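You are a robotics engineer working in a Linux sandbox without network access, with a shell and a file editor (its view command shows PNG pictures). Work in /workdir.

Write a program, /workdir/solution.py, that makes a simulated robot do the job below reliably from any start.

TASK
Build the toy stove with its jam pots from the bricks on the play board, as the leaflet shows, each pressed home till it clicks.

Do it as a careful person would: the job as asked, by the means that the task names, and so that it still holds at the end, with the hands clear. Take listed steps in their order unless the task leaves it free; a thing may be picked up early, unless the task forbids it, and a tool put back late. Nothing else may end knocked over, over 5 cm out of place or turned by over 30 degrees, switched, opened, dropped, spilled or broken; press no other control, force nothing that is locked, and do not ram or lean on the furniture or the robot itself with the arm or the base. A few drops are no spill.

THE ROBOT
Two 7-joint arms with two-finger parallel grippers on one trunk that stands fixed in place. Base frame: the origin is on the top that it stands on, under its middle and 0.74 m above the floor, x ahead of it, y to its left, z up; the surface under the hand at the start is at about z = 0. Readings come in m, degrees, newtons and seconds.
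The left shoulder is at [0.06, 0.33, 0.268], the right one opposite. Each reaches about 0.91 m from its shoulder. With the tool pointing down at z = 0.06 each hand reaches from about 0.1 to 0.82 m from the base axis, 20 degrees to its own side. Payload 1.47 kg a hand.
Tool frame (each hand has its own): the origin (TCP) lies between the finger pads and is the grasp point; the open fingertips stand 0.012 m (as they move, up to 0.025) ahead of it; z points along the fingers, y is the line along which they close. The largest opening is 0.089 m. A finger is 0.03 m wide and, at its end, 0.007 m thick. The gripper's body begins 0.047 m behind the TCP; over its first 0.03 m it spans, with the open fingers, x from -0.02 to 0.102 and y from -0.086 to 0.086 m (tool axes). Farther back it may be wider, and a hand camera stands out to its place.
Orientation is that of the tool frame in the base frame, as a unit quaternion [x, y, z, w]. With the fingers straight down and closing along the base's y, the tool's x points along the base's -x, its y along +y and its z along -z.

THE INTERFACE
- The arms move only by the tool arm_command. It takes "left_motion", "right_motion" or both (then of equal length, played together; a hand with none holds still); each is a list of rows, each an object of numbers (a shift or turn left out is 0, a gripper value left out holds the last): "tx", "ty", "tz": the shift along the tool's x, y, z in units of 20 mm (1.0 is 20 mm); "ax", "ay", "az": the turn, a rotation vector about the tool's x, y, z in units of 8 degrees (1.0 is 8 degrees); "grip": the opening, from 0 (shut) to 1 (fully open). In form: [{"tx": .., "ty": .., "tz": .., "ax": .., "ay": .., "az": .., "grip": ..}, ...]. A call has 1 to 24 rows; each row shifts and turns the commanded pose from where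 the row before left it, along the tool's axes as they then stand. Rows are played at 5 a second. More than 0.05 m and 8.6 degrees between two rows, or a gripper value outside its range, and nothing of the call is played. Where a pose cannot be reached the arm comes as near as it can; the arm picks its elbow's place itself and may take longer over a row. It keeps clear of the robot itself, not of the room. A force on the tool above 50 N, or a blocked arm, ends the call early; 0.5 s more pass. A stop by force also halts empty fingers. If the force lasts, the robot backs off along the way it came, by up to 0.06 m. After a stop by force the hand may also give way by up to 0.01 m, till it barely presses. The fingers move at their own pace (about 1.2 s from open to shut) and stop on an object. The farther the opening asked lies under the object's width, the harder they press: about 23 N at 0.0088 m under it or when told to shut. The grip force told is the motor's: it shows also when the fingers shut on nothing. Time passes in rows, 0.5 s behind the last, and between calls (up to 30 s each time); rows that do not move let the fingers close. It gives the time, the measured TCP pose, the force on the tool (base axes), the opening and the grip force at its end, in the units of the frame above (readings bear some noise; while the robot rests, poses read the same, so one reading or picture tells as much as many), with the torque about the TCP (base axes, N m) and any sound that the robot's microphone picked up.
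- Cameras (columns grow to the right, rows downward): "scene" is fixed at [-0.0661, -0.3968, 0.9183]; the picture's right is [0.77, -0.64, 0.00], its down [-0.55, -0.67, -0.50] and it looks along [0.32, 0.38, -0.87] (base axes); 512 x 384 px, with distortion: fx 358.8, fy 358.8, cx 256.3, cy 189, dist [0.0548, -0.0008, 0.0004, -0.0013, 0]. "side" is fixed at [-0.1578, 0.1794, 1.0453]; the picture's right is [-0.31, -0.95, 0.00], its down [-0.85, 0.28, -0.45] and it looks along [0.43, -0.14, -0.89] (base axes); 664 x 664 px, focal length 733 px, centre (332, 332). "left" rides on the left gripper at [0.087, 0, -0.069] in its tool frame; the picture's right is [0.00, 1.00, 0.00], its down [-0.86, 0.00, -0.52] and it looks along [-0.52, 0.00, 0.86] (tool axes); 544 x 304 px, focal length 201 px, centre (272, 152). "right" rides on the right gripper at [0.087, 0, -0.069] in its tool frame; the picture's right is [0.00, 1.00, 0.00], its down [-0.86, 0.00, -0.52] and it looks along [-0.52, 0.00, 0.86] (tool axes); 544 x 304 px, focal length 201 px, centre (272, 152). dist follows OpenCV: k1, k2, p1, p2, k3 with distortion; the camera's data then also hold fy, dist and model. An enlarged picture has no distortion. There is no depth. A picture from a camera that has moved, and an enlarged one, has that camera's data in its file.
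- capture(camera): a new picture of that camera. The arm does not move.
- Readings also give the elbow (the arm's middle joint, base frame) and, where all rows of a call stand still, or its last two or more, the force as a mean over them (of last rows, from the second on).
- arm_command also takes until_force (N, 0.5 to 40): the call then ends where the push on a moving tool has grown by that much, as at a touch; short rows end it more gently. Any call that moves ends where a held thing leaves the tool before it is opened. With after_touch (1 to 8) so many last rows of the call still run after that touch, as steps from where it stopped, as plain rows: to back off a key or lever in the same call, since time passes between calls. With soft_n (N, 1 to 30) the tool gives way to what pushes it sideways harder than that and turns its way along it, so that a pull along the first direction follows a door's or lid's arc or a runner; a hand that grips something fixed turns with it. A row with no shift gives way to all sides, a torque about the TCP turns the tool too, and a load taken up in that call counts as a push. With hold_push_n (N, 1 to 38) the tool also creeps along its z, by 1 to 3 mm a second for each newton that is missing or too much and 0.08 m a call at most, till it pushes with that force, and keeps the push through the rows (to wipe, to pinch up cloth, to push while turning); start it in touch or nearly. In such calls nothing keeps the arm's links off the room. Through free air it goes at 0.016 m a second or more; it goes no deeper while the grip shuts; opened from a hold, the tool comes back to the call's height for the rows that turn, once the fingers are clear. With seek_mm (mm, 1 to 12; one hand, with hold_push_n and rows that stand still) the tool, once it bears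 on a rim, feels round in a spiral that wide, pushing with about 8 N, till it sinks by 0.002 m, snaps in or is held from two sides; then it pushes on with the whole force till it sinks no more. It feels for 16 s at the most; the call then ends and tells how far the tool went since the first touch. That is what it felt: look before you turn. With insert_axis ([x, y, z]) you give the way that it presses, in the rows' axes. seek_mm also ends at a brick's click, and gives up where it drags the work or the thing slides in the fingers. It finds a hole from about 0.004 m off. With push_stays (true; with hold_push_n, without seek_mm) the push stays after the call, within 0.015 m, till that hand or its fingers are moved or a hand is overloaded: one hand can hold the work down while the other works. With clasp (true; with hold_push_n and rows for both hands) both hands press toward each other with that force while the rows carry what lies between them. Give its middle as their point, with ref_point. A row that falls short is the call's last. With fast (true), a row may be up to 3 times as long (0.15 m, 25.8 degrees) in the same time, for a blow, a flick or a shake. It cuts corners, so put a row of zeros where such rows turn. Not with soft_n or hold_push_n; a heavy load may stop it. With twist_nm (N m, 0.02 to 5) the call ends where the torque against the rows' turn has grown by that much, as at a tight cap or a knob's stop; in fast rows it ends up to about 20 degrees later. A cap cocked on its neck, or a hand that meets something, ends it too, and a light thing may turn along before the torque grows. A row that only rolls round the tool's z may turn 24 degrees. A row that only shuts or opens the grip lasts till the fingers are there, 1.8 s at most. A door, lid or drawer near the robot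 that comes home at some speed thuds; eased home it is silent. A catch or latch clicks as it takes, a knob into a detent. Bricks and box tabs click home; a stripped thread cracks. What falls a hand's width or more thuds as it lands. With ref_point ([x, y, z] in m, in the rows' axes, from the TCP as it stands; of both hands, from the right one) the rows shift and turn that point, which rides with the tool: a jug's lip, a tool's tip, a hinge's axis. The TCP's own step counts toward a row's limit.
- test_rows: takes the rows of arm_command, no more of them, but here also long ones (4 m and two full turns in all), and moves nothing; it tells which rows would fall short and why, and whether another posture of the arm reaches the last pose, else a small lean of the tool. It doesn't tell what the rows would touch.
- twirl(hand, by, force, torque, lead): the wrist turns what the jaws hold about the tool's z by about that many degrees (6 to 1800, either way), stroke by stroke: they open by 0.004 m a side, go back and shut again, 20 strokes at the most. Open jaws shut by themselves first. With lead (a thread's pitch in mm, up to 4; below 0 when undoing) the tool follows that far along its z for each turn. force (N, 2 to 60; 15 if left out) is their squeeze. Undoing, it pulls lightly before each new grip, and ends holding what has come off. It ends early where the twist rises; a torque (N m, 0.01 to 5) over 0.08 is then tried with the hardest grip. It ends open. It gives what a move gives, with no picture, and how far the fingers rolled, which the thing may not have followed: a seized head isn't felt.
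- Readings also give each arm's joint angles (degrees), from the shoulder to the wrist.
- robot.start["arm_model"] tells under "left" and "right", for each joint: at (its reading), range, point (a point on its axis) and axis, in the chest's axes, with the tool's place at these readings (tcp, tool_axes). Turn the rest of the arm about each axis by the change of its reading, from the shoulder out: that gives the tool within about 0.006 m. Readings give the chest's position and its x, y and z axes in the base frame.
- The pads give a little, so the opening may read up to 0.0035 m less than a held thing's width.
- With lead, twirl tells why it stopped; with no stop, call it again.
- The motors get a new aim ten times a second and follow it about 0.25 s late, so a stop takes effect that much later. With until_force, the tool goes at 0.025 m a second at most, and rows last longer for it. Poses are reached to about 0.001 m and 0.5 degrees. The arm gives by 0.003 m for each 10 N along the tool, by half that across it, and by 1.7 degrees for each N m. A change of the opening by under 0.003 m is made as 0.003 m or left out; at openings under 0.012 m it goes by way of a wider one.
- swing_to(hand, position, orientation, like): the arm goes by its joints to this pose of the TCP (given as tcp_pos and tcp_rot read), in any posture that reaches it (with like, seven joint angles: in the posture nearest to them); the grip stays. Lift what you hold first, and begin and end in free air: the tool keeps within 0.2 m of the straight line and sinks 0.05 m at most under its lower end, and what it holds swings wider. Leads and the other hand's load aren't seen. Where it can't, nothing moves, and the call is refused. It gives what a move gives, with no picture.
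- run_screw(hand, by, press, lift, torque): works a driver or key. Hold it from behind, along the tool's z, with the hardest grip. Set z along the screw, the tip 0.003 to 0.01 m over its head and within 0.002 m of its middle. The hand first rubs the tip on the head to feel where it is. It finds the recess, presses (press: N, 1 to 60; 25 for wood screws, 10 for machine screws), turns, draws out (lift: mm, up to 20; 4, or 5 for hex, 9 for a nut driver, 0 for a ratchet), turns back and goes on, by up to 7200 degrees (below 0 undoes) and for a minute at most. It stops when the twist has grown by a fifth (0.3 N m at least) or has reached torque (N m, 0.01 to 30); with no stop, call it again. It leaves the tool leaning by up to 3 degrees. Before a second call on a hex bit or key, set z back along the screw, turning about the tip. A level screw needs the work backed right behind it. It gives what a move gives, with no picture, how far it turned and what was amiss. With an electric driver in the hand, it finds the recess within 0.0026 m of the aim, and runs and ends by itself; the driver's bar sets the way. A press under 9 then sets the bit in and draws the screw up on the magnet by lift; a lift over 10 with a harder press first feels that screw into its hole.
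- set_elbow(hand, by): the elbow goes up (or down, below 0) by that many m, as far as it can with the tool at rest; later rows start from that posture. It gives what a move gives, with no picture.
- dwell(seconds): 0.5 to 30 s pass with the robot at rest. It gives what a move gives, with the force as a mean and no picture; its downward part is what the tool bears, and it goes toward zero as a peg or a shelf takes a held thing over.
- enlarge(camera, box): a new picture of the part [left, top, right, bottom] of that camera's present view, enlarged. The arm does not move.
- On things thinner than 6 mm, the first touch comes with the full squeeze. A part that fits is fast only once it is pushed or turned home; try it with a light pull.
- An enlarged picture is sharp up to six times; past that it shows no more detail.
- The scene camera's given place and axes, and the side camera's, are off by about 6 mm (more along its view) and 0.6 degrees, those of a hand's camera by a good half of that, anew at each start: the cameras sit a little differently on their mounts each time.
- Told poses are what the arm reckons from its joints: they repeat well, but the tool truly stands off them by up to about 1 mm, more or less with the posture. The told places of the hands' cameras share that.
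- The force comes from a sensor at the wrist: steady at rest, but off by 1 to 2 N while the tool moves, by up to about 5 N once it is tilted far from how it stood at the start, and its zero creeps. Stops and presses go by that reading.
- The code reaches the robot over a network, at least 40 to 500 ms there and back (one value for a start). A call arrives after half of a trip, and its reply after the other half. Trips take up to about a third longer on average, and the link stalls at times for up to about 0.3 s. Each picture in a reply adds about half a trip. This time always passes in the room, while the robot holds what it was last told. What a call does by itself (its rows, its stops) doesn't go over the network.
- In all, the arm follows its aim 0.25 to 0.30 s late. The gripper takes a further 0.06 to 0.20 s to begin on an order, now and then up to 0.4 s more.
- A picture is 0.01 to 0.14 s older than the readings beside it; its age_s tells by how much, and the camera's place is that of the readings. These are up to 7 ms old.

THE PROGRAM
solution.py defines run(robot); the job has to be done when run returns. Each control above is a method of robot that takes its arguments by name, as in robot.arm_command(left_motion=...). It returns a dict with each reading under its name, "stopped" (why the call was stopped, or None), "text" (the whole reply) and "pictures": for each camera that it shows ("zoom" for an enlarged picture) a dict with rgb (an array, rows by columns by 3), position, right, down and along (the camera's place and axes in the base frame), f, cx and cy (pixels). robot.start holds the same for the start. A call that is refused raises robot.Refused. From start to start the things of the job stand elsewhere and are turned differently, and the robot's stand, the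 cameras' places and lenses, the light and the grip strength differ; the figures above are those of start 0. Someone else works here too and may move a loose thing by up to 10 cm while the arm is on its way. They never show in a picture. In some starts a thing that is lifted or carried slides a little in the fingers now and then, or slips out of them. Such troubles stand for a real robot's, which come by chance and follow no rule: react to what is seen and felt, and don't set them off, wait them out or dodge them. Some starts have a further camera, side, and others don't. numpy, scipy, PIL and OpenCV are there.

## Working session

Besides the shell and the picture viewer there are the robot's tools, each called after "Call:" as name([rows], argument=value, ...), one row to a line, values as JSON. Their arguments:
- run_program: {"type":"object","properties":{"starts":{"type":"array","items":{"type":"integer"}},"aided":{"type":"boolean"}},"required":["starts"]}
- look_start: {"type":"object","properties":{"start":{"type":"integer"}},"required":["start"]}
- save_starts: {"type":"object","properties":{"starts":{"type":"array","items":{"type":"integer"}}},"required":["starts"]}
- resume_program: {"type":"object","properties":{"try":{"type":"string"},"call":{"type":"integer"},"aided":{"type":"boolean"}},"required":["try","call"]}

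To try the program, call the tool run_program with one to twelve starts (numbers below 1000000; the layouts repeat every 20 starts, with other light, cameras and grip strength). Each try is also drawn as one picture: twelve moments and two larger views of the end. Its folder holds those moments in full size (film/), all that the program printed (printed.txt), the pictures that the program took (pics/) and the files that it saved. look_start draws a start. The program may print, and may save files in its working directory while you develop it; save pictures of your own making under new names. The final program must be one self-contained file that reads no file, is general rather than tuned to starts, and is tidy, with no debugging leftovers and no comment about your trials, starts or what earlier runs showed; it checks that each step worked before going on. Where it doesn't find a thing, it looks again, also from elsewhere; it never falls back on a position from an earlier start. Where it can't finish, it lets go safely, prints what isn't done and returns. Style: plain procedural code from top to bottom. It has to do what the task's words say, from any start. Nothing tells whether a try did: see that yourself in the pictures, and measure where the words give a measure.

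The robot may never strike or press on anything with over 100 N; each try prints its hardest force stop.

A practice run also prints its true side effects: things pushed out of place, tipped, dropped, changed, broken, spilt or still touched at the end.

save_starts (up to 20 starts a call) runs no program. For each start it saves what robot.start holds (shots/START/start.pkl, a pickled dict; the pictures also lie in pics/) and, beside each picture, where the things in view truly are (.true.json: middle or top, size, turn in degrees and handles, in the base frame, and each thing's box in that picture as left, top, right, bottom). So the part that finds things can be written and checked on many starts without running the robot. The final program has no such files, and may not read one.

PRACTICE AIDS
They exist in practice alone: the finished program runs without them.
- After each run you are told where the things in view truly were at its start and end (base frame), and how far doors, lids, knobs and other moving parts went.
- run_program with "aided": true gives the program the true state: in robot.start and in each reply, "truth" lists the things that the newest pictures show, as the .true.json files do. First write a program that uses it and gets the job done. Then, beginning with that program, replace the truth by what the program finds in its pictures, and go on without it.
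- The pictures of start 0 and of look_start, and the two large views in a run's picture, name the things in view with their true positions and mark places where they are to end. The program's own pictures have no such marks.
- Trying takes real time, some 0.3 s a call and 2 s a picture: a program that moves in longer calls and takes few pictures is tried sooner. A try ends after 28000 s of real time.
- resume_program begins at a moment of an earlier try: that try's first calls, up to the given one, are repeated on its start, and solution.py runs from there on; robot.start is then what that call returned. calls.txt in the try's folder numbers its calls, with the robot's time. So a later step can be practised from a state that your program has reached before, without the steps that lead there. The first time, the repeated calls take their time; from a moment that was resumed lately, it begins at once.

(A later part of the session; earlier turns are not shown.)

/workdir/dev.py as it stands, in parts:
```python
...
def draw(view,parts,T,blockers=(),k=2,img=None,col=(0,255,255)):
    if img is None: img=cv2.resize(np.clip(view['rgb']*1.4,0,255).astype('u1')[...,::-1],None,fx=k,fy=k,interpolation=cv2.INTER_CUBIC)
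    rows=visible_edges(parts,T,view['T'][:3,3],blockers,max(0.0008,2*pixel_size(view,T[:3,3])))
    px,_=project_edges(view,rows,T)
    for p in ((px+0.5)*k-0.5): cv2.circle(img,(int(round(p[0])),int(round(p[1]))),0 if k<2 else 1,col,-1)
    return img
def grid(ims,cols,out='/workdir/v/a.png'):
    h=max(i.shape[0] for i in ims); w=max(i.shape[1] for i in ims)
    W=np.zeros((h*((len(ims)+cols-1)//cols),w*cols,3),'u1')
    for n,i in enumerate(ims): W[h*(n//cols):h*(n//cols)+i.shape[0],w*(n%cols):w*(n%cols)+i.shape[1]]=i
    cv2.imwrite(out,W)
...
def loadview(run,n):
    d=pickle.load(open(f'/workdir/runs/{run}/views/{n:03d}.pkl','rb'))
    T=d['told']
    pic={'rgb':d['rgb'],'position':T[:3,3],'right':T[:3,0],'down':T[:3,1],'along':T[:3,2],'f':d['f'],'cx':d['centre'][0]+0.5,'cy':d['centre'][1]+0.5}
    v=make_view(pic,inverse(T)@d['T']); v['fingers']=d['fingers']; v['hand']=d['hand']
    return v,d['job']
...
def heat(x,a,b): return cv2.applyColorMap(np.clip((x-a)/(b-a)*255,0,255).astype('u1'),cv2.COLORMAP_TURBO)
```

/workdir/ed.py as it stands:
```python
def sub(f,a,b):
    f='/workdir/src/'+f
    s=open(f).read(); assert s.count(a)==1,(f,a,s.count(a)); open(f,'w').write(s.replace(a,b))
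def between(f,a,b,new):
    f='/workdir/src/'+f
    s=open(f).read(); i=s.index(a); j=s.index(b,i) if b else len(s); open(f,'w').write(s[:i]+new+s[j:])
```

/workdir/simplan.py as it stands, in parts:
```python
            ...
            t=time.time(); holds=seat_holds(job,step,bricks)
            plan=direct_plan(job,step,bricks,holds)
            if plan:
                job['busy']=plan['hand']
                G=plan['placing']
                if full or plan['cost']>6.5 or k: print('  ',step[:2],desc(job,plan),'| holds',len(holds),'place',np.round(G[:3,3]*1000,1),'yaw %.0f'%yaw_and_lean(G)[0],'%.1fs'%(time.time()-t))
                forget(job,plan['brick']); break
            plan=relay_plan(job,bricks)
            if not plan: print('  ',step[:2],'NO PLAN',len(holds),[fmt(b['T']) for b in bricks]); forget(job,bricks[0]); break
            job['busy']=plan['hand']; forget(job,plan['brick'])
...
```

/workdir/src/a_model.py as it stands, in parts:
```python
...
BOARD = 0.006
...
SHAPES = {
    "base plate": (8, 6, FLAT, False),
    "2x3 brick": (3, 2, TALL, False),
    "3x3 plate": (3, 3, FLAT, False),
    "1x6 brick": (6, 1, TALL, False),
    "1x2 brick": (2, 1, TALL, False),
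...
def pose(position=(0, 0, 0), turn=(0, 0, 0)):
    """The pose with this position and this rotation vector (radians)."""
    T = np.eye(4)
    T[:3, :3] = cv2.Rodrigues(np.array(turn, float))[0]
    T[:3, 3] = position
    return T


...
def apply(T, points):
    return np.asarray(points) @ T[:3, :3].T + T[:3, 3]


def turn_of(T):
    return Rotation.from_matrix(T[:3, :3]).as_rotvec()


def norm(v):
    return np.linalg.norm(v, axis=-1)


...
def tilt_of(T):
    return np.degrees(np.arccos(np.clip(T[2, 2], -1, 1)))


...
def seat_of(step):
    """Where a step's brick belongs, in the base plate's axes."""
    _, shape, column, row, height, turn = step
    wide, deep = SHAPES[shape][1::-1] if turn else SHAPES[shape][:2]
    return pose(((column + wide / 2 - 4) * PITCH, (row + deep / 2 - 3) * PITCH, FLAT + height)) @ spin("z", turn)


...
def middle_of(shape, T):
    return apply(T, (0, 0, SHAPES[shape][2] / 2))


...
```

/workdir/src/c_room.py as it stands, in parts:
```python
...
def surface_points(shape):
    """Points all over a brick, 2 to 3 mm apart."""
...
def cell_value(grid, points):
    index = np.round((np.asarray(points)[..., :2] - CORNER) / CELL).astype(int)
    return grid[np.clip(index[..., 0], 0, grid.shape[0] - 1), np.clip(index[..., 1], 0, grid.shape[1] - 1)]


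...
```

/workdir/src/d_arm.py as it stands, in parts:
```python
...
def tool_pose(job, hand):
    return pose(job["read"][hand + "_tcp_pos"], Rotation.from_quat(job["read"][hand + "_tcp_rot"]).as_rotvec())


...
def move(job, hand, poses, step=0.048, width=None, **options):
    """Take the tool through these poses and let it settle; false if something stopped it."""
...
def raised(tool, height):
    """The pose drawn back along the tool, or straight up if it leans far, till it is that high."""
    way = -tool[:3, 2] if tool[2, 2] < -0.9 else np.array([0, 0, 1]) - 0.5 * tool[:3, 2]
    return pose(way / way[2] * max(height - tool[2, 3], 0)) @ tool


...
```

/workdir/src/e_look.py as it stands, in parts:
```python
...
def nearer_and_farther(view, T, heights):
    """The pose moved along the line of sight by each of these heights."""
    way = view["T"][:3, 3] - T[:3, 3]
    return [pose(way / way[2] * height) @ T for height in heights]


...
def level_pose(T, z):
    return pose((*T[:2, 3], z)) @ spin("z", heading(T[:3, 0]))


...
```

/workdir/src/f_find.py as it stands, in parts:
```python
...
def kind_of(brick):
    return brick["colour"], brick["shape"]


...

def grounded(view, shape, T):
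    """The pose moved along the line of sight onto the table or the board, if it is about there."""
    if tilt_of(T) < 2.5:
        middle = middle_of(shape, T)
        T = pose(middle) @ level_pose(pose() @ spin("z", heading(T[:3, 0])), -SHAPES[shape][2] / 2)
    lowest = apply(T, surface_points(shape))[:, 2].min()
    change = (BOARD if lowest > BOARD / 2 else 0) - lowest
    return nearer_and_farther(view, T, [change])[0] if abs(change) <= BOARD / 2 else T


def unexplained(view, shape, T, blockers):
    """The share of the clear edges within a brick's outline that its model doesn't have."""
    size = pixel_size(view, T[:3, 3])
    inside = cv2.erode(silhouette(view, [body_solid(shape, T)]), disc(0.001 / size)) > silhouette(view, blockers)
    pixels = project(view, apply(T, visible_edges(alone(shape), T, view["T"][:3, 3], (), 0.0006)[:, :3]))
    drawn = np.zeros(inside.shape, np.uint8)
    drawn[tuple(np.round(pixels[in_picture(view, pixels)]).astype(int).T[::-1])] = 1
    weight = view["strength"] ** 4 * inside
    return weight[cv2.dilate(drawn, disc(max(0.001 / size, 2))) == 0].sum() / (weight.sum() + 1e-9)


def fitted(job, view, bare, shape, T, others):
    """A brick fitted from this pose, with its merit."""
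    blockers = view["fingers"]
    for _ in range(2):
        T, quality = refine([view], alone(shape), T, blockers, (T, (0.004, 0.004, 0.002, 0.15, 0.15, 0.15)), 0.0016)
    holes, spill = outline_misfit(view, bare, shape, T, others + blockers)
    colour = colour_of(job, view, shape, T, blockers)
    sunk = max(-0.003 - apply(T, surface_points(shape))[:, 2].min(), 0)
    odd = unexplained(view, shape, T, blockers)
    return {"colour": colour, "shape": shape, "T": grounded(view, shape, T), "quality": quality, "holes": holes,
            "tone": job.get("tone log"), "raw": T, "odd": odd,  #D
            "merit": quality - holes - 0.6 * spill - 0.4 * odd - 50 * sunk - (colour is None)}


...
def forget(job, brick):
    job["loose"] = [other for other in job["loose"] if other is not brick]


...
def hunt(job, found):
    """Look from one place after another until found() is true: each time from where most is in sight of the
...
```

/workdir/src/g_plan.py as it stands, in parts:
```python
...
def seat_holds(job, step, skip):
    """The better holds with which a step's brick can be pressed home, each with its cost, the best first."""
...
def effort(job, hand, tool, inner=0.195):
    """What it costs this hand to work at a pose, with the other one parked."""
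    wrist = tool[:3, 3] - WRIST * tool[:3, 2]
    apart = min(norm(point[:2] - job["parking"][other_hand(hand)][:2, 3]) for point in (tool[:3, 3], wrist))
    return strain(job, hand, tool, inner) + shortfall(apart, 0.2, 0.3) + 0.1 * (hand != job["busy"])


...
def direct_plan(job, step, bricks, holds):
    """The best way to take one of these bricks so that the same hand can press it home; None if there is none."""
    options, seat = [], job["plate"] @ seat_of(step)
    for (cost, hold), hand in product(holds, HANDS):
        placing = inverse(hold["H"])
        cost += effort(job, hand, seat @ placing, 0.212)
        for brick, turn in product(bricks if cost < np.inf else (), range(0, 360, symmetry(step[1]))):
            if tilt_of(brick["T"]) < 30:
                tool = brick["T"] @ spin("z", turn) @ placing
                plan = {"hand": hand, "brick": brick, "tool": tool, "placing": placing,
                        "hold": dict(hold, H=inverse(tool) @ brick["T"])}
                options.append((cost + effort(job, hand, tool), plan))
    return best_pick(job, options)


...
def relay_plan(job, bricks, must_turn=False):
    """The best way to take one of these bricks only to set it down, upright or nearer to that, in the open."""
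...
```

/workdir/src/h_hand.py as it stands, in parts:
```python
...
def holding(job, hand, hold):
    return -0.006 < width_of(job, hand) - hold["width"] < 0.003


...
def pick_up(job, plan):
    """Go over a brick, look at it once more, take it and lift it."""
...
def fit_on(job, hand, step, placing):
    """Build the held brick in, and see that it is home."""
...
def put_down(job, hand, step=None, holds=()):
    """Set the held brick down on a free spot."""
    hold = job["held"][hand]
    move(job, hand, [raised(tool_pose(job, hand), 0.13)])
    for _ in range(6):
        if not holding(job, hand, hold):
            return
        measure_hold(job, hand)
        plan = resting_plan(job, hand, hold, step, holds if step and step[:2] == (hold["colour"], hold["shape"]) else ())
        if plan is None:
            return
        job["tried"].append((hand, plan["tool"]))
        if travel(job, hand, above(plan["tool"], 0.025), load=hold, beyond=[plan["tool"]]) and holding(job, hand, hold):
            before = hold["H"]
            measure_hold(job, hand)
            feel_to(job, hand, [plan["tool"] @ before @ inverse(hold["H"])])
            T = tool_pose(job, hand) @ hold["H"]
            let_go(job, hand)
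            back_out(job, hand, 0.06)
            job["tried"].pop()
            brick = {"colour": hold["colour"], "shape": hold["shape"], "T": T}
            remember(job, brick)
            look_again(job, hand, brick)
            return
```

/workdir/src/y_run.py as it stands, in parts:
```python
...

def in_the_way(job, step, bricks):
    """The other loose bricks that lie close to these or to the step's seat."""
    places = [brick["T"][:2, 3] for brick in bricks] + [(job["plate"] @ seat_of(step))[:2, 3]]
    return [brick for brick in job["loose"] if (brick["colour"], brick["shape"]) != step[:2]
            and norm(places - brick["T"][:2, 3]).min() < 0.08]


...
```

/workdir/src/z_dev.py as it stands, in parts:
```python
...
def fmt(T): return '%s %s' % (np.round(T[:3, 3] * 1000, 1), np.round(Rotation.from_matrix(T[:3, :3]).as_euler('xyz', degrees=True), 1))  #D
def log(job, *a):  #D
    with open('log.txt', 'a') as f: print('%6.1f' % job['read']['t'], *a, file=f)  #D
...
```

View /workdir/v/a.png

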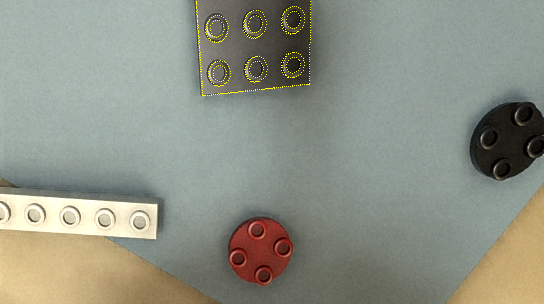

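```bash
cd /workdir && python3 - <<'E'
from ed import *
between('f_find.py','def grounded','def unexplained','''def grounded(job, view, shape, T):
    """The pose moved along the line of sight onto the table or the board, if it is about there."""
    if tilt_of(T) < 2.5:
        middle = middle_of(shape, T)
        T = level_pose(pose(middle - T[:3, 3]) @ T, middle[2] - SHAPES[shape][2] / 2)
    points = apply(T, surface_points(shape))
    lowest, on_board = points[:, 2].min(), cell_value(job["floor"], points + 0.5 * (points - points.mean(0))).all()
    change = (BOARD if on_board or lowest > BOARD / 2 else 0) - lowest
    return nearer_and_farther(view, T, [change])[0] if -0.003 <= change <= 0.005 else T


''')
sub('f_find.py','"T": grounded(view, shape, T)','"T": grounded(job, view, shape, T)')
sub('g_plan.py','''        cost += effort(job, hand, seat @ placing, 0.212)
''','''        cost += effort(job, hand, seat @ placing, 0.212)
''')
sub('g_plan.py','''"tool": tool, "placing": placing,
''','''"tool": tool, "placing": placing, "seating cost": cost,
''')
between('y_run.py','def in_the_way','def run','''def bricks_for(job, step):
    return [brick for brick in job["loose"] if kind_of(brick) == step[:2]]


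def in_the_way(job, step, bricks):
    """The other loose bricks that lie close to these or to the step's seat."""
    places = [brick["T"][:2, 3] for brick in bricks] + [(job["plate"] @ seat_of(step))[:2, 3]]
    return [brick for brick in job["loose"] if kind_of(brick) != step[:2] and norm(places - brick["T"][:2, 3]).min() < 0.08]


def choose_plan(job, step, holds, first):
    """Take a brick straight to its seat; failing that move it to a better place, or move what hinders it."""
    bricks = bricks_for(job, step)
    plan = direct_plan(job, step, bricks, holds)
    if holds and (plan is None or (first and plan["cost"] > 7.5)):
        relay = relay_plan(job, bricks)
        if plan is None or (relay and relay["cost"] + plan["seating cost"] - 2 < plan["cost"]):
            plan = relay
    return plan or relay_plan(job, in_the_way(job, step, bricks))


def build_step(job, step):
    job["tried"] = []
    for attempt in range(14):
        if not bricks_for(job, step):
            job["cleared"][:] = False
            if not hunt(job, lambda: bricks_for(job, step)):
                return False
        holds = seat_holds(job, step, bricks_for(job, step))
        plan = choose_plan(job, step, holds, attempt == 0)
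        if plan is None:
            log(job, "no plan")  #D
            job["tried"], job["last seen"] = [], bricks_for(job, step)[0]["T"][:3, 3]
            forget(job, bricks_for(job, step)[0])
            continue
        hand = plan["hand"]
        log(job, "plan", hand, "direct" if plan["placing"] is not None else "RELAY", plan["brick"]["colour"], "cost %.2f" % plan["cost"], "tool", fmt(plan["tool"]), "H", fmt(plan["hold"]["H"]))  #D
        if not pick_up(job, plan):
            continue
        if plan["placing"] is not None and fit_on(job, hand, step, plan["placing"]):
            return True
        if hand in job["held"]:
            put_down(job, hand, step, holds)
        if hand in job["held"]:
            if holding(job, hand, job["held"][hand]):
                return False
            log(job, "LOST")  #D
            job["last seen"] = tool_pose(job, hand)[:3, 3]
            del job["held"][hand]
            move(job, hand, [raised(tool_pose(job, hand), 0.15)])
    return False


''')
sub('h_hand.py','''    if (seen["colour"], seen["shape"]) != (brick["colour"], brick["shape"]) \\
            or norm(change[:3, 3]) > 0.004 or norm(turn_of(change)) > np.radians(8):''','''    if kind_of(seen) != kind_of(brick) or norm(change[:3, 3]) > 0.004 or norm(turn_of(change)) > np.radians(8):''')
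sub('h_hand.py','step[:2] == (hold["colour"], hold["shape"])','step[:2] == kind_of(hold)')
s=open('simplan.py').read()
s=s.replace("plan=direct_plan(job,step,bricks,holds)\n            if plan:","plan=choose_plan(job,step,holds,k==0)\n            if plan and plan['placing'] is not None:").replace("            plan=relay_plan(job,bricks)\n","").replace("plan['cost']>6.5 or k","plan['cost']>6.5")
open('simplan.py','w').write(s)
E
python3 simplan.py runs/011_start11 runs/011_start19 runs/011_start7 | cut -c1-170; ./build.sh
```

```text
runs/011_start11
   ('black', '2x3 brick') RELAY l c2.1 at [0.22 0.61] lean 0 roll 131 r 0.33 -> [334. 188.   6.] rv [   0.    0. -120.] c0.1 0.4s 0.1s
   ('white', '2x3 brick') r c6.9 at [0.24 0.35] lean 0 roll 94 r 0.70 | holds 16 place [ 0.   2.5 31.4] yaw -90 0.1s
   ('grey', '3x3 plate') r c8.1 at [0.08 0.13] lean 10 roll 281 r 0.47 | holds 16 place [ 4.1  0.  26.9] yaw -0 0.2s
   ('yellow', '1x2 brick') RELAY l c4.5 at [0.18 0.41] lean 24 roll 169 r 0.24 -> [334. 220.   6.] rv [  0.  -0. -30.] c0.0 0.4s 0.1s
   time 6.2
runs/011_start19
   ('white', '2x3 brick') l c7.2 at [0.51 0.13] lean 12 roll 28 r 0.54 | holds 16 place [-0.  -7.5 31.4] yaw 90 0.1s
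   ('grey', '3x3 plate') RELAY l c6.3 at [ 0.49 -0.2 ] lean 9 roll 70 r 0.71 -> [398. -68.   6.] rv [   0.    0. -120.] c0.4 0.1s 0.1s
   ('grey', '3x3 plate') r c7.8 at [ 0.22 -0.3 ] lean 10 roll 183 r 0.21 | holds 16 place [-4.1  0.  26.9] yaw -0 0.1s
   ('blue', 'round brick') RELAY l c4.2 at [0.23 0.35] lean 12 roll 171 r 0.23 -> [398. -68.   6.] rv [-0. -0. 90.] c0.4 1.2s 0.1s
   ('yellow', '1x2 brick') RELAY l c5.1 at [0.59 0.17] lean 24 roll 259 r 0.57 -> [366. -68.   6.] rv [ -0.   0. 150.] c0.3 0.4s 0.1s
   ('black', 'round plate') RELAY r c6.4 at [ 0.17 -0.45] lean 12 roll 208 r 0.21 -> [ 398. -100.    6.] rv [ -0.  -0. -30.] c0.1 0.5s 0.1s
   time 7.7
runs/011_start7
   ('orange', '2x3 brick') RELAY l c4.7 at [0.51 0.36] lean 6 roll 29 r 0.44 -> [398. 252.   6.] rv [  0.   0. 120.] c0.1 0.4s 0.1s
   ('white', '1x6 brick') RELAY r c4.3 at [0.11 0.15] lean 24 roll 76 r 0.45 -> [398. 188.   6.] rv [  0.   0. 120.] c0.8 0.2s 0.1s
   ('red', 'round plate') RELAY r c9.2 at [0.08 0.05] lean 24 roll 136 r 0.44 -> [398. 252.   6.] rv [  0.  -0. -90.] c0.7 0.3s 0.1s
   ('yellow', '1x2 brick') l c7.0 at [0.18 0.49] lean 5 roll 165 r 0.22 | holds 20 place [ 0.  11.8 31.5] yaw -90 0.1s
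   ('black', 'round plate') RELAY r c5.9 at [ 0.11 -0.05] lean 12 roll 70 r 0.26 -> [398. 220.   6.] rv [-0. -0.  0.] c0.8 0.4s 0.1s
   time 6.5
1765 solution.py
```

Call:
run_program(starts=[1,8], aided=true)

```text
start 1: the program ran to its end; ended at 539 s after 417 calls; force stops 0; side effects: none; picture: runs/013_start1/film.png
truly, at the start (base frame, m): green base plate middle [0.278, 0.059, 0.011], turned -88.0 degrees; black two-by-three brick middle [0.427, 0.349, 0.018], turned -168.0 degrees; white two-by-three brick middle [0.209, 0.423, 0.015], turned 87.0 degrees; white two-by-three brick middle [0.576, 0.347, 0.012], turned 173.0 degrees; orange two-by-three brick middle [0.378, 0.083, 0.018], turned -52.0 degrees; white two-by-three brick middle [0.292, 0.198, 0.018], turned -126.0 degrees; white two-by-three brick middle [0.397, 0.192, 0.018], turned -34.0 degrees; dark grey three-by-three building plate middle [0.33, -0.335, 0.005], turned 85.0 degrees; dark grey three-by-three building plate middle [0.283, -0.068, 0.011], turned 42.0 degrees; white one-by-six brick middle [0.094, -0.093, 0.012], turned -137.0 degrees; purple round brick middle [0.221, -0.16, 0.018], turned 105.0 degrees; blue round brick middle [0.55, 0.405, 0.012], turned -38.0 degrees; red round plate middle [0.259, -0.339, 0.005], turned 108.0 degrees; blue round brick middle [0.297, 0.267, 0.018], turned 55.0 degrees; yellow one-by-two brick middle [0.193, 0.07, 0.016], turned -172.0 degrees; black round plate middle [0.12, -0.166, 0.005], turned 164.0 degrees
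truly, at the end (base frame, m): green base plate middle [0.278, 0.059, 0.011], turned -88.0 degrees; black two-by-three brick middle [0.27, 0.058, 0.024], turned -178.0 degrees; white two-by-three brick middle [0.209, 0.423, 0.015], turned 87.0 degrees; white two-by-three brick middle [0.576, 0.347, 0.012], turned 173.0 degrees; orange two-by-three brick middle [0.378, 0.083, 0.018], turned -52.0 degrees; white two-by-three brick middle [0.366, 0.283, 0.018], turned 150.0 degrees; white two-by-three brick middle [0.398, -0.005, 0.018], turned 150.0 degrees; dark grey three-by-three building plate middle [0.33, -0.335, 0.005], turned 85.0 degrees; dark grey three-by-three building plate middle [0.283, -0.068, 0.011], turned 42.0 degrees; white one-by-six brick middle [0.094, -0.093, 0.012], turned -137.0 degrees; purple round brick middle [0.221, -0.16, 0.018], turned 105.0 degrees; blue round brick middle [0.55, 0.405, 0.012], turned -38.0 degrees; red round plate middle [0.259, -0.339, 0.005], turned 108.0 degrees; blue round brick middle [0.297, 0.267, 0.018], turned 55.0 degrees; yellow one-by-two brick middle [0.193, 0.07, 0.016], turned -172.0 degrees; black round plate middle [0.12, -0.166, 0.005], turned 164.0 degrees
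Not built in: white 2x3 brick
Not built in: white 2x3 brick
Not built in: orange 2x3 brick
Not built in: white 2x3 brick
Not built in: white 2x3 brick
Not built in: grey 3x3 plate
Not built in: grey 3x3 plate
Not built in: white 1x6 brick
Not built in: purple round brick
Not built in: blue round brick
Not built in: red round plate
Not built in: blue round brick
Not built in: yellow 1x2 brick
Not built in: black round plate
Not built in: red small round brick

start 8: the program ran to its end; ended at 842 s after 594 calls; force stops 0; side effects: none; picture: runs/013_start8/film.png
truly, at the start (base frame, m): green base plate middle [0.278, 0.009, 0.011], turned -88.0 degrees; black two-by-three brick middle [0.252, 0.157, 0.018], turned -146.0 degrees; white two-by-three brick middle [0.427, -0.11, 0.018], turned -130.0 degrees; white two-by-three brick middle [0.326, 0.468, 0.012], turned 101.0 degrees; orange two-by-three brick middle [0.434, 0.143, 0.018], turned 36.0 degrees; white two-by-three brick middle [0.328, 0.37, 0.015], turned -118.0 degrees; white two-by-three brick middle [0.448, 0.214, 0.018], turned 177.0 degrees; dark grey three-by-three building plate middle [0.438, -0.21, 0.011], turned 51.0 degrees; dark grey three-by-three building plate middle [0.293, -0.204, 0.011], turned -31.0 degrees; white one-by-six brick middle [0.208, -0.114, 0.018], turned -149.0 degrees; purple round brick middle [0.248, -0.394, 0.012], turned 120.0 degrees; blue round brick middle [0.019, 0.231, 0.012], turned 137.0 degrees; red round plate middle [0.337, -0.378, 0.005], turned 94.0 degrees; blue round brick middle [0.123, 0.174, 0.012], turned -149.0 degrees; yellow one-by-two brick middle [0.518, 0.112, 0.008], turned 63.0 degrees; black round plate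 middle [0.103, -0.208, 0.005], turned 16.0 degrees
truly, at the end (base frame, m): green base plate middle [0.28, 0.009, 0.011], turned -89.0 degrees; black two-by-three brick middle [0.272, 0.008, 0.024], turned -179.0 degrees; white two-by-three brick middle [0.271, 0.04, 0.043], turned -179.0 degrees; white two-by-three brick middle [0.272, -0.024, 0.024], turned 1.0 degrees; orange two-by-three brick middle [0.272, 0.008, 0.043], turned 1.0 degrees; white two-by-three brick middle [0.271, 0.04, 0.024], turned -179.0 degrees; white two-by-three brick middle [0.272, -0.024, 0.043], turned -179.0 degrees; dark grey three-by-three building plate middle [0.398, -0.004, 0.011], turned 150.0 degrees; dark grey three-by-three building plate middle [0.272, 0.033, 0.056], turned 91.0 degrees; white one-by-six brick middle [0.208, -0.114, 0.018], turned -149.0 degrees; purple round brick middle [0.248, -0.394, 0.012], turned 120.0 degrees; blue round brick middle [0.019, 0.231, 0.012], turned 137.0 degrees; red round plate middle [0.337, -0.378, 0.005], turned 94.0 degrees; blue round brick middle [0.123, 0.174, 0.012], turned -149.0 degrees; yellow one-by-two brick middle [0.518, 0.112, 0.008], turned 63.0 degrees; black round plate middle [0.103, -0.208, 0.005], turned 16.0 degrees
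Not built in: grey 3x3 plate
Not built in: white 1x6 brick
Not built in: purple round brick
Not built in: blue round brick
Not built in: red round plate
Not built in: blue round brick
Not built in: yellow 1x2 brick
Not built in: black round plate
Not built in: red small round brick
```

```bash
cd /workdir; sed -n '/STEP 2/,$p' runs/013_start1/log.txt | grep -v 'picture' | cut -c1-200 | head -42
```

```text
 145.0 STEP 2 ('white', '2x3 brick', 1, 1, 0, 90)
 145.0 plan left direct white cost 2.16 tool [394.7 190.4  37.4] [180.    0.   56.5] H [ 2.5 -0.  31.4] [180.   0. -90.]
 150.8     > l 21  [394.9 190.4  97.9] yaw -123.8 lean 0.1 F [-0.2, -0.3, -0.6] w 55.6 0 [ 10  -8  13 149   3  38  77]
 150.8   found white 2x3 brick [397.4 192.    6. ] [  0.    0.  146.2] raw z 6.8 m 0.81 [ 0.    0.02 -0.02  0.25]
 150.8   again [-1.3 -0.3  0. ] [ 0.   0.  -0.3]
 152.3     > l 2  [396.9 189.7  78.3] yaw -123.8 lean 0.0 F [0.0, 0.0, -0.2] w 55.6 0 [ 10  -4  13 150   2  34  78]
 154.9     > l 2 {'until_force': 6} [395.5 189.8  36.7] yaw -123.8 lean 0.1 F [-0.2, -0.1, -0.3] w 55.6 0 [ 10   3  13 151  -2  26  80]
 156.7     > l 1  [395.6 189.8  37. ] yaw -123.9 lean 0.0 F [-0.1, -0.1, 0.2] w 47.6 27 [ 10   3  13 151  -2  26  80]
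 157.8     > l 2  [395.5 190.   67.1] yaw -123.8 lean 0.0 F [0.0, 0.0, -0.3] w 47.6 27 [ 10  -2  13 150   1  32  78]
 163.4     > l 23  [269.7  93.6  86.8] yaw 92.6 lean 0.3 F [0.0, 0.0, -0.2] w 47.6 26 [ 39 -15  10 159   4  36 -42]
 163.4   hold [-0.   0.3 -0.3] [-0.5 -0.   0.2] q 0.76 H [ 2.6  0.4 31. ] [179.5  -0.1 -90.2]
 163.4   plate [278.6  58.9   5.9] [ -0.2   0.1 -87.6] q 0.66 outline 0.023
 165.3     > l 2  [269.   94.5  82.6] yaw 92.1 lean 0.3 F [0.1, 0.1, 0.1] w 47.6 27 [ 39 -14  10 159   4  36 -42]
 167.5     > l 2 {'until_force': 6} [269.4  95.   51. ] yaw 92.1 lean 0.3 F [0.0, 0.0, -0.2] w 47.6 27 [ 38  -8  11 160   3  28 -41]
 167.5   hold [0.2 0.3 0. ] [ 1. -0. -0.] q 0.58 H [ 2.2  0.2 30.9] [-179.5   -0.1  -90.2]
 167.5   plate [278.6  59.    6. ] [ -0.2   0.2 -87.6] q 0.75 outline 0.108
 169.9     > l 3  [269.3  94.  129.9] yaw 92.1 lean 0.5 F [0.2, 0.0, -0.2] w 47.6 27 [ 39 -22  10 156   4  46 -43]
 169.9   hold [-0.1 -0.3  0. ] [-0.8  0.2  0.2] q 0.79 H [ 2.5  0.3 30.9] [179.7  -0.2 -90.4]
 172.8     > l 8  [399.5  -0.8  61.7] yaw 60.1 lean 0.2 F [0.0, 0.0, -0.3] w 47.6 27 [ 37  16   8 127  -4  37 -73]
 172.8   hold [-0.  -0.  -0.3] [-0.3 -0.1 -0. ] q 0.78 H [ 2.6  0.3 31.2] [179.4  -0.1 -90.3]
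 175.0     > l 2 {'until_force': 6} [399.3  -2.4  37.4] yaw 60.1 lean 0.6 F [-0.1, 0.0, -0.3] w 47.6 27 [ 37  19   7 127  -6  33 -71]
 176.9     > l 1  [399.3  -2.5  37.3] yaw 60.1 lean 0.6 F [-0.1, 0.0, -0.1] w 55.6 0 [ 37  19   7 127  -6  33 -71]
 178.2     > l 3  [398.8  -3.2  97.3] yaw 60.1 lean 0.7 F [-0.3, 0.0, -0.5] w 55.6 0 [ 36  12   9 126  -4  42 -72]
 178.2   found white 2x3 brick [398.   -4.2   6.2] [ -0.   -0.1 -29.6] raw z 6.2 m 0.00 None
 178.2   found white 2x3 brick [398.3  -4.4   6. ] [  0.    0.  -29.6] raw z 6.5 m 0.80 [-0.01  0.   -0.02  0.24]
 178.2 plan left direct white cost 2.16 tool [289.  199.6  37.4] [180.    0.  -35.5] H [ 2.5  0.  31.4] [180.   0. -90.]
 182.3     > l 13  [289.1 199.9  98.9] yaw 144.5 lean 0.2 F [0.0, -0.1, -0.1] w 55.6 0 [ 28 -29   2 167   2  42  -7]
 182.3   found white 2x3 brick [292.  198.3   6. ] [ 0.   0.  54.5] raw z 6.6 m 0.80 [ 0.    0.02 -0.02  0.08]
 182.3   again [ 0.6 -0.7  0. ] [0. 0. 0.]
 183.9     > l 2  [290.  200.   77.5] yaw 144.4 lean 0.2 F [0.0, 0.1, -0.2] w 55.6 0 [ 27 -25   2 169   2  36  -7]
 186.4     > l 2 {'until_force': 6} [290.  199.4  36.9] yaw 144.4 lean 0.2 F [-0.1, 0.1, -0.2] w 55.6 0 [ 27 -14   3 170   2  24  -7]
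 188.3     > l 1  [290.1 199.3  37.1] yaw 144.4 lean 0.2 F [0.0, 0.0, -0.1] w 47.6 27 [ 27 -14   3 170   2  24  -7]
 189.4     > l 2  [290.5 199.4  67.2] yaw 144.4 lean 0.2 F [0.0, 0.1, -0.5] w 47.6 27 [ 27 -22   3 169   2  33  -7]
 192.5     > l 11  [269.2  92.8  86.9] yaw 92.6 lean 0.2 F [-0.1, 0.1, -0.4] w 47.6 27 [ 44 -15   4 159   2  36 -40]
 192.5   hold [-0.4 -0.1 -0.3] [-0.5  0.1  0.2] q 0.74 H [ 2.4  0.2 31.2] [179.4  -0.2 -90.3]
 192.5   plate [278.6  59.    5.9] [ -0.2   0.2 -87.6] q 0.66 outline 0.023
 194.4     > l 2  [269.6  94.5  82.8] yaw 92.1 lean 0.5 F [-0.2, 0.1, -0.4] w 47.6 28 [ 44 -14   4 159   1  36 -40]
 196.6     > l 2 {'until_force': 6} [268.3  95.6  51.1] yaw 92.1 lean 0.9 F [0.1, 0.1, -0.3] w 47.6 27 [ 44  -8   5 160   0  28 -39]
 196.6   hold [ 0.3 -0.   0.3] [ 0.7 -0.  -0.2] q 0.57 H [ 2.4 -0.1 30.9] [-179.9   -0.1  -90.1]
 196.6   plate [278.7  59.2   5.9] [ -0.1   0.1 -87.6] q 0.75 outline 0.106
 199.0     > l 3  [268.4  93.8 130.5] yaw 92.1 lean 0.9 F [0.1, 0.1, -0.4] w 47.6 28 [ 44 -22   5 156   1  46 -40]
 199.0   hold [-0.6  0.3 -0.2] [-0.6  0.3  0.3] q 0.76 H [ 2.2  0.5 31.1] [179.5  -0.4 -90.4]
```

```bash
cd /workdir && sed -n '/STEP 7/,$p' runs/013_start8/log.txt | cut -c1-200 | head -75
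```

```text
 357.3 STEP 7 ('grey', '3x3 plate', 1, 1, 0.0384, 0)
 357.3 plan right direct grey cost 4.59 tool [ 292.4 -204.5   30.7] [180.    0.  -31.1] H [ 0.   0.  24.7] [180.   0. -90.]
 361.9     > l 16  [302.7 351.1 250.7] yaw -175.1 lean 0.3 F [0.4, 0.0, 0.3] w 55.4 0 [ 41 -59 -32 150 -27  85  30]
 364.1     > r 7  [ 291.9 -205.    91.2] yaw 149.0 lean 0.1 F [0.1, -0.1, -0.1] w 55.4 0 [ 13 -29  18 168  14  41  49]
 364.1     picture 74 right zoom 2.8
 364.1   found grey 3x3 plate [ 292.9 -204.2    6. ] [ 0.   0.  58.9] raw z 6.2 m 0.74 [-0.    0.06 -0.04 -0.71]
 364.1   again [ 0.5 -0.3  0. ] [ 0.  0. -0.]
 365.5     > r 2  [ 293.5 -204.    70.2] yaw 149.0 lean 0.1 F [0.1, -0.3, -0.2] w 55.4 0 [ 12 -24  19 169  14  35  50]
 367.9     > r 2 {'until_force': 6} [ 292.6 -204.1   31.3] yaw 149.0 lean 0.1 F [0.1, -0.4, 0.0] w 55.4 0 [ 11 -13  21 170  13  23  51]
 369.9     > r 1  [ 292.7 -204.1   31.4] yaw 148.7 lean 0.2 F [0.0, -0.2, 0.0] w 47.5 27 [ 11 -13  21 170  13  23  51]
 371.0     > r 2  [ 293.  -204.    60.9] yaw 148.7 lean 0.2 F [0.4, -0.2, -0.3] w 47.5 27 [ 12 -22  20 169  14  32  50]
 375.6     > r 19  [271.   33.1 109.4] yaw -89.4 lean 0.2 F [0.1, -0.2, -0.2] w 47.5 27 [ 36   1  24 137  -1  42 -30]
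 375.6     picture 75 right zoom 2.3
 375.6   hold [ 0.2 -0.3  0.1] [ 0.  -0.3 -0. ] q 0.78 H [ 0.6 -0.2 25.2] [-180.     0.2  -89.8]
 375.6     picture 76 right zoom 1.7
 375.6   plate [279.3   8.2   6.1] [  0.1   0.1 -89.4] q 0.71 outline 0.000
 377.3     > r 2  [271.8  30.7 105. ] yaw -88.9 lean 0.2 F [0.2, -0.2, -0.2] w 47.5 27 [ 36   2  24 138  -1  41 -31]
 378.9     > r 2 {'until_force': 6} [270.7  31.5  84.2] yaw -89.4 lean 0.3 F [0.2, -0.4, 0.0] w 47.5 27 [ 36   4  24 139  -3  37 -29]
 378.9     picture 77 right zoom 1.8
 378.9   hold [0.3 0.2 0. ] [-0.2 -0.  -0. ] q 0.76 H [ 0.4 -0.6 25.1] [179.8   0.2 -89.8]
 378.9   plate [279.    8.1   6.2] [ -0.1  -0.  -89.4] q 0.79 outline 0.000
 378.9   hover [ 0.7 -0.   8.1] [-0.4 -0.  -0.2]
 380.5     > r 2  [271.7  31.   81.4] yaw -89.4 lean 0.3 F [0.0, -0.4, -0.1] w 47.5 27 [ 36   5  24 138  -4  37 -28]
 380.5   before [-0.3  0.7  5.3] [ 0.1 -0.1 -0.2]
 383.2     > r 13 {'until_force': 20} [271.6  31.6  78.6] yaw -89.4 lean 0.3 F [-0.9, -1.2, 1.0] w 47.5 27 [ 36   6  24 138  -4  37 -28] stopped in row 10 (right hand): the force on the tool changed b
 383.2   after False [-0.2  0.1  2.5] [ 0.1 -0.1 -0.2]
 384.4     > r 1  [271.6  31.6  78.6] yaw -89.4 lean 0.3 F [0.1, -0.2, -0.2] w 55.4 0 [ 36   6  24 138  -4  37 -28]
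 385.7     > r 3  [271.6  31.7 128.8] yaw -89.4 lean 0.3 F [-0.1, -0.2, -0.3] w 55.4 0 [ 36  -1  24 136   0  46 -31]
 385.7     picture 78 right zoom 2.1
 385.7   plate [279.2   8.4   6.5] [ -0.    0.1 -89.6] q 0.75 outline 0.000
 385.7   proud [-0.   0.   2.6] [-0.2 -0.2 -0.1] q 0.69
 387.9     > r 1  [271.6  31.8 128.5] yaw -89.4 lean 0.3 F [0.0, -0.3, -0.2] w 0.0 20 [ 36  -1  24 136   0  46 -31]
 390.2     > r 2 {'until_force': 6} [270.8  31.8  91.7] yaw -89.4 lean 0.3 F [0.1, -0.2, -0.3] w 0.0 20 [ 36   4  24 138  -3  39 -29]
 393.9     > r 16 {'until_force': 30} [271.4  32.9  85.8] yaw -89.4 lean 0.2 F [-0.2, -0.7, 1.5] w 0.0 21 [ 36   4  24 138  -3  38 -28] heard: click stopped in row 15 (right hand): the force on the to
 394.9     > r 2  [270.5  31.5 120.9] yaw -89.4 lean 0.2 F [0.0, -0.2, -0.2] w 39.2 0 [ 35  -1  25 137   0  44 -31]
 394.9     picture 79 right zoom 2.0
 394.9   plate [279.5   8.8   6.1] [ -0.1   0.1 -89.6] q 0.75 outline 0.000
 394.9   proud [-0.   0.  -0.3] [-0.2 -0.4 -0. ] q 0.72
 394.9 STEP 8 ('grey', '3x3 plate', 4, 1, 0.0384, 0)
 394.9 plan right direct grey cost 4.39 tool [ 437.5 -211.    30.7] [180.    0.  -38.7] H [ 0.   0.  24.7] [180.   0. -90.]
 400.9     > r 21  [ 435.9 -211.    90.3] yaw 141.1 lean 0.3 F [-0.1, 0.0, -0.2] w 56.2 0 [ 10  -1   8 143   0  38  56]
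 400.9     picture 80 right zoom 2.8
 400.9   found grey 3x3 plate [ 438.2 -210.5    6. ] [ 0.   0.  51.2] raw z 6.3 m 0.83 [-0.04 -0.01 -0.03 -0.43]
 400.9   again [ 0.8 -0.3  0. ] [ 0.   0.  -0.2]
 402.3     > r 2  [ 438.7 -210.9   70.5] yaw 141.1 lean 0.1 F [0.0, -0.1, -0.1] w 56.2 0 [ 10   3   8 143  -1  34  57]
 404.7     > r 2 {'until_force': 6} [ 438.1 -210.4   30.9] yaw 141.1 lean 0.1 F [-0.1, -0.2, -0.1] w 56.2 0 [ 10   9   7 144  -2  27  58]
 406.5     > r 1  [ 438.2 -210.4   31. ] yaw 141.1 lean 0.1 F [-0.1, -0.2, -0.2] w 47.5 27 [ 10   9   7 144  -2  27  58]
 407.5     > r 2  [ 437.6 -210.3   60.7] yaw 141.1 lean 0.3 F [0.1, -0.1, -0.5] w 47.5 27 [ 10   4   8 144  -1  32  57]
 411.9     > r 18  [271.6 -15.8 110.6] yaw -89.4 lean 0.3 F [0.0, -0.4, -0.1] w 47.5 27 [ 35  -7  21 145   4  41 -37]
 411.9     picture 81 right zoom 2.3
 411.9   hold [ 0.3  0.6 -0.6] [ 0. -0. -0.] q 0.78 H [-0.4 -0.3 25.5] [179.9   0.1 -90. ]
 411.9     picture 82 right zoom 1.5
 411.9   plate [279.6  24.7   6.3] [ -0.   -0.1 -89.6] q 0.56 outline 0.056
 414.5     > r 2  [272.1   1.9 111.7] yaw -89.8 lean 0.2 F [0.2, -0.4, 0.0] w 47.5 27 [ 36  -4  22 143   2  41 -35]
 414.5     picture 83 right zoom 2.3
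 414.5   hold [0.1 0.3 0. ] [-0.1 -0.2  0.1] q 0.79 H [-0.7 -0.4 25.5] [179.9   0.2 -90.1]
 414.5     picture 84 right zoom 1.5
 414.5   plate [279.7   8.4   6.1] [ -0.    0.1 -89.6] q 0.69 outline 0.020
 416.9     > r 2  [272.3 -15.7 111.3] yaw -89.7 lean 0.3 F [0.2, -0.2, -0.3] w 47.5 27 [ 35  -7  21 145   3  42 -37]
 416.9     picture 85 right zoom 2.4
 416.9   hold [ 0.1 -0.6 -0. ] [ 0.1  0.  -0.1] q 0.78 H [-0.1 -0.5 25.5] [180.    0.2 -90. ]
 416.9     picture 86 right zoom 1.5
 416.9   plate [279.7   8.4   5.8] [ -0.   -0.2 -89.5] q 0.67 outline 0.068
 416.9     picture 87 right zoom 1.0
 416.9     picture 88 right zoom 1.2
 416.9   plate [279.7   8.4   5.9] [  0.   -0.1 -89.5] q 0.64 outline 0.073
 416.9     picture 89 right zoom 2.4
 416.9   plate [-104.4 -204.8   22.3] [  -1.1    0.1 -137.9] q 0.27 outline 0.495
 427.6     > r 2  [272.  -15.6 129. ] yaw -89.7 lean 0.3 F [0.0, -0.3, -0.3] w 47.5 28 [ 36  -9  21 144   4  45 -38]
 427.6     picture 90 right zoom 2.3
 427.6   hold [0.1 0.1 0.5] [-0. -0. -0.] q 0.77 H [-0.2 -0.5 25. ] [180.    0.2 -89.9]
 430.9     > r 11  [398.8  -3.5  56.9] yaw -30.3 lean 0.5 F [0.2, 0.0, -0.2] w 47.5 27 [  29   16   15  128   -8   36 -100]
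 430.9     picture 91 right zoom 2.3
 430.9   hold [-0.2 -0.8 -0. ] [ 0.1 -0.1  0.1] q 0.78 H [ 0.7 -0.3 25.1] [-179.9    0.3  -90. ]
 433.1     > r 2 {'until_force': 6} [398.5  -4.3  31.3] yaw -29.7 lean 0.6 F [0.1, -0.4, 0.5] w 47.5 28 [  29   20   15  129   -9   32 -100]
```

```bash
cd /workdir && grep -n -B3 'outline 0.108' runs/013_start1/log.txt | grep picture | head -2; cat > t6.py <<'E'
from dev import *
ims=[]
for run,n in [(a.split(':')[0],int(a.split(':')[1])) for a in sys.argv[1:]]:
    v,j=loadview(run,n)
    ims.append(draw(v,j['model'],j['plate'],v['fingers'],k=1)); g=v['tone'][...,1]; ims.append(heat(g-np.median(g),-0.3,0.5))
grid(ims,2)
E
python3 t6.py 013_start1:$(grep -B3 'outline 0.108' runs/013_start1/log.txt | grep picture | head -1 | awk '{print $3}') 013_start8:82 013_start8:86
```

```text
149- 167.5     picture 44 left zoom 1.8
366- 358.6     picture 93 left zoom 1.9
```

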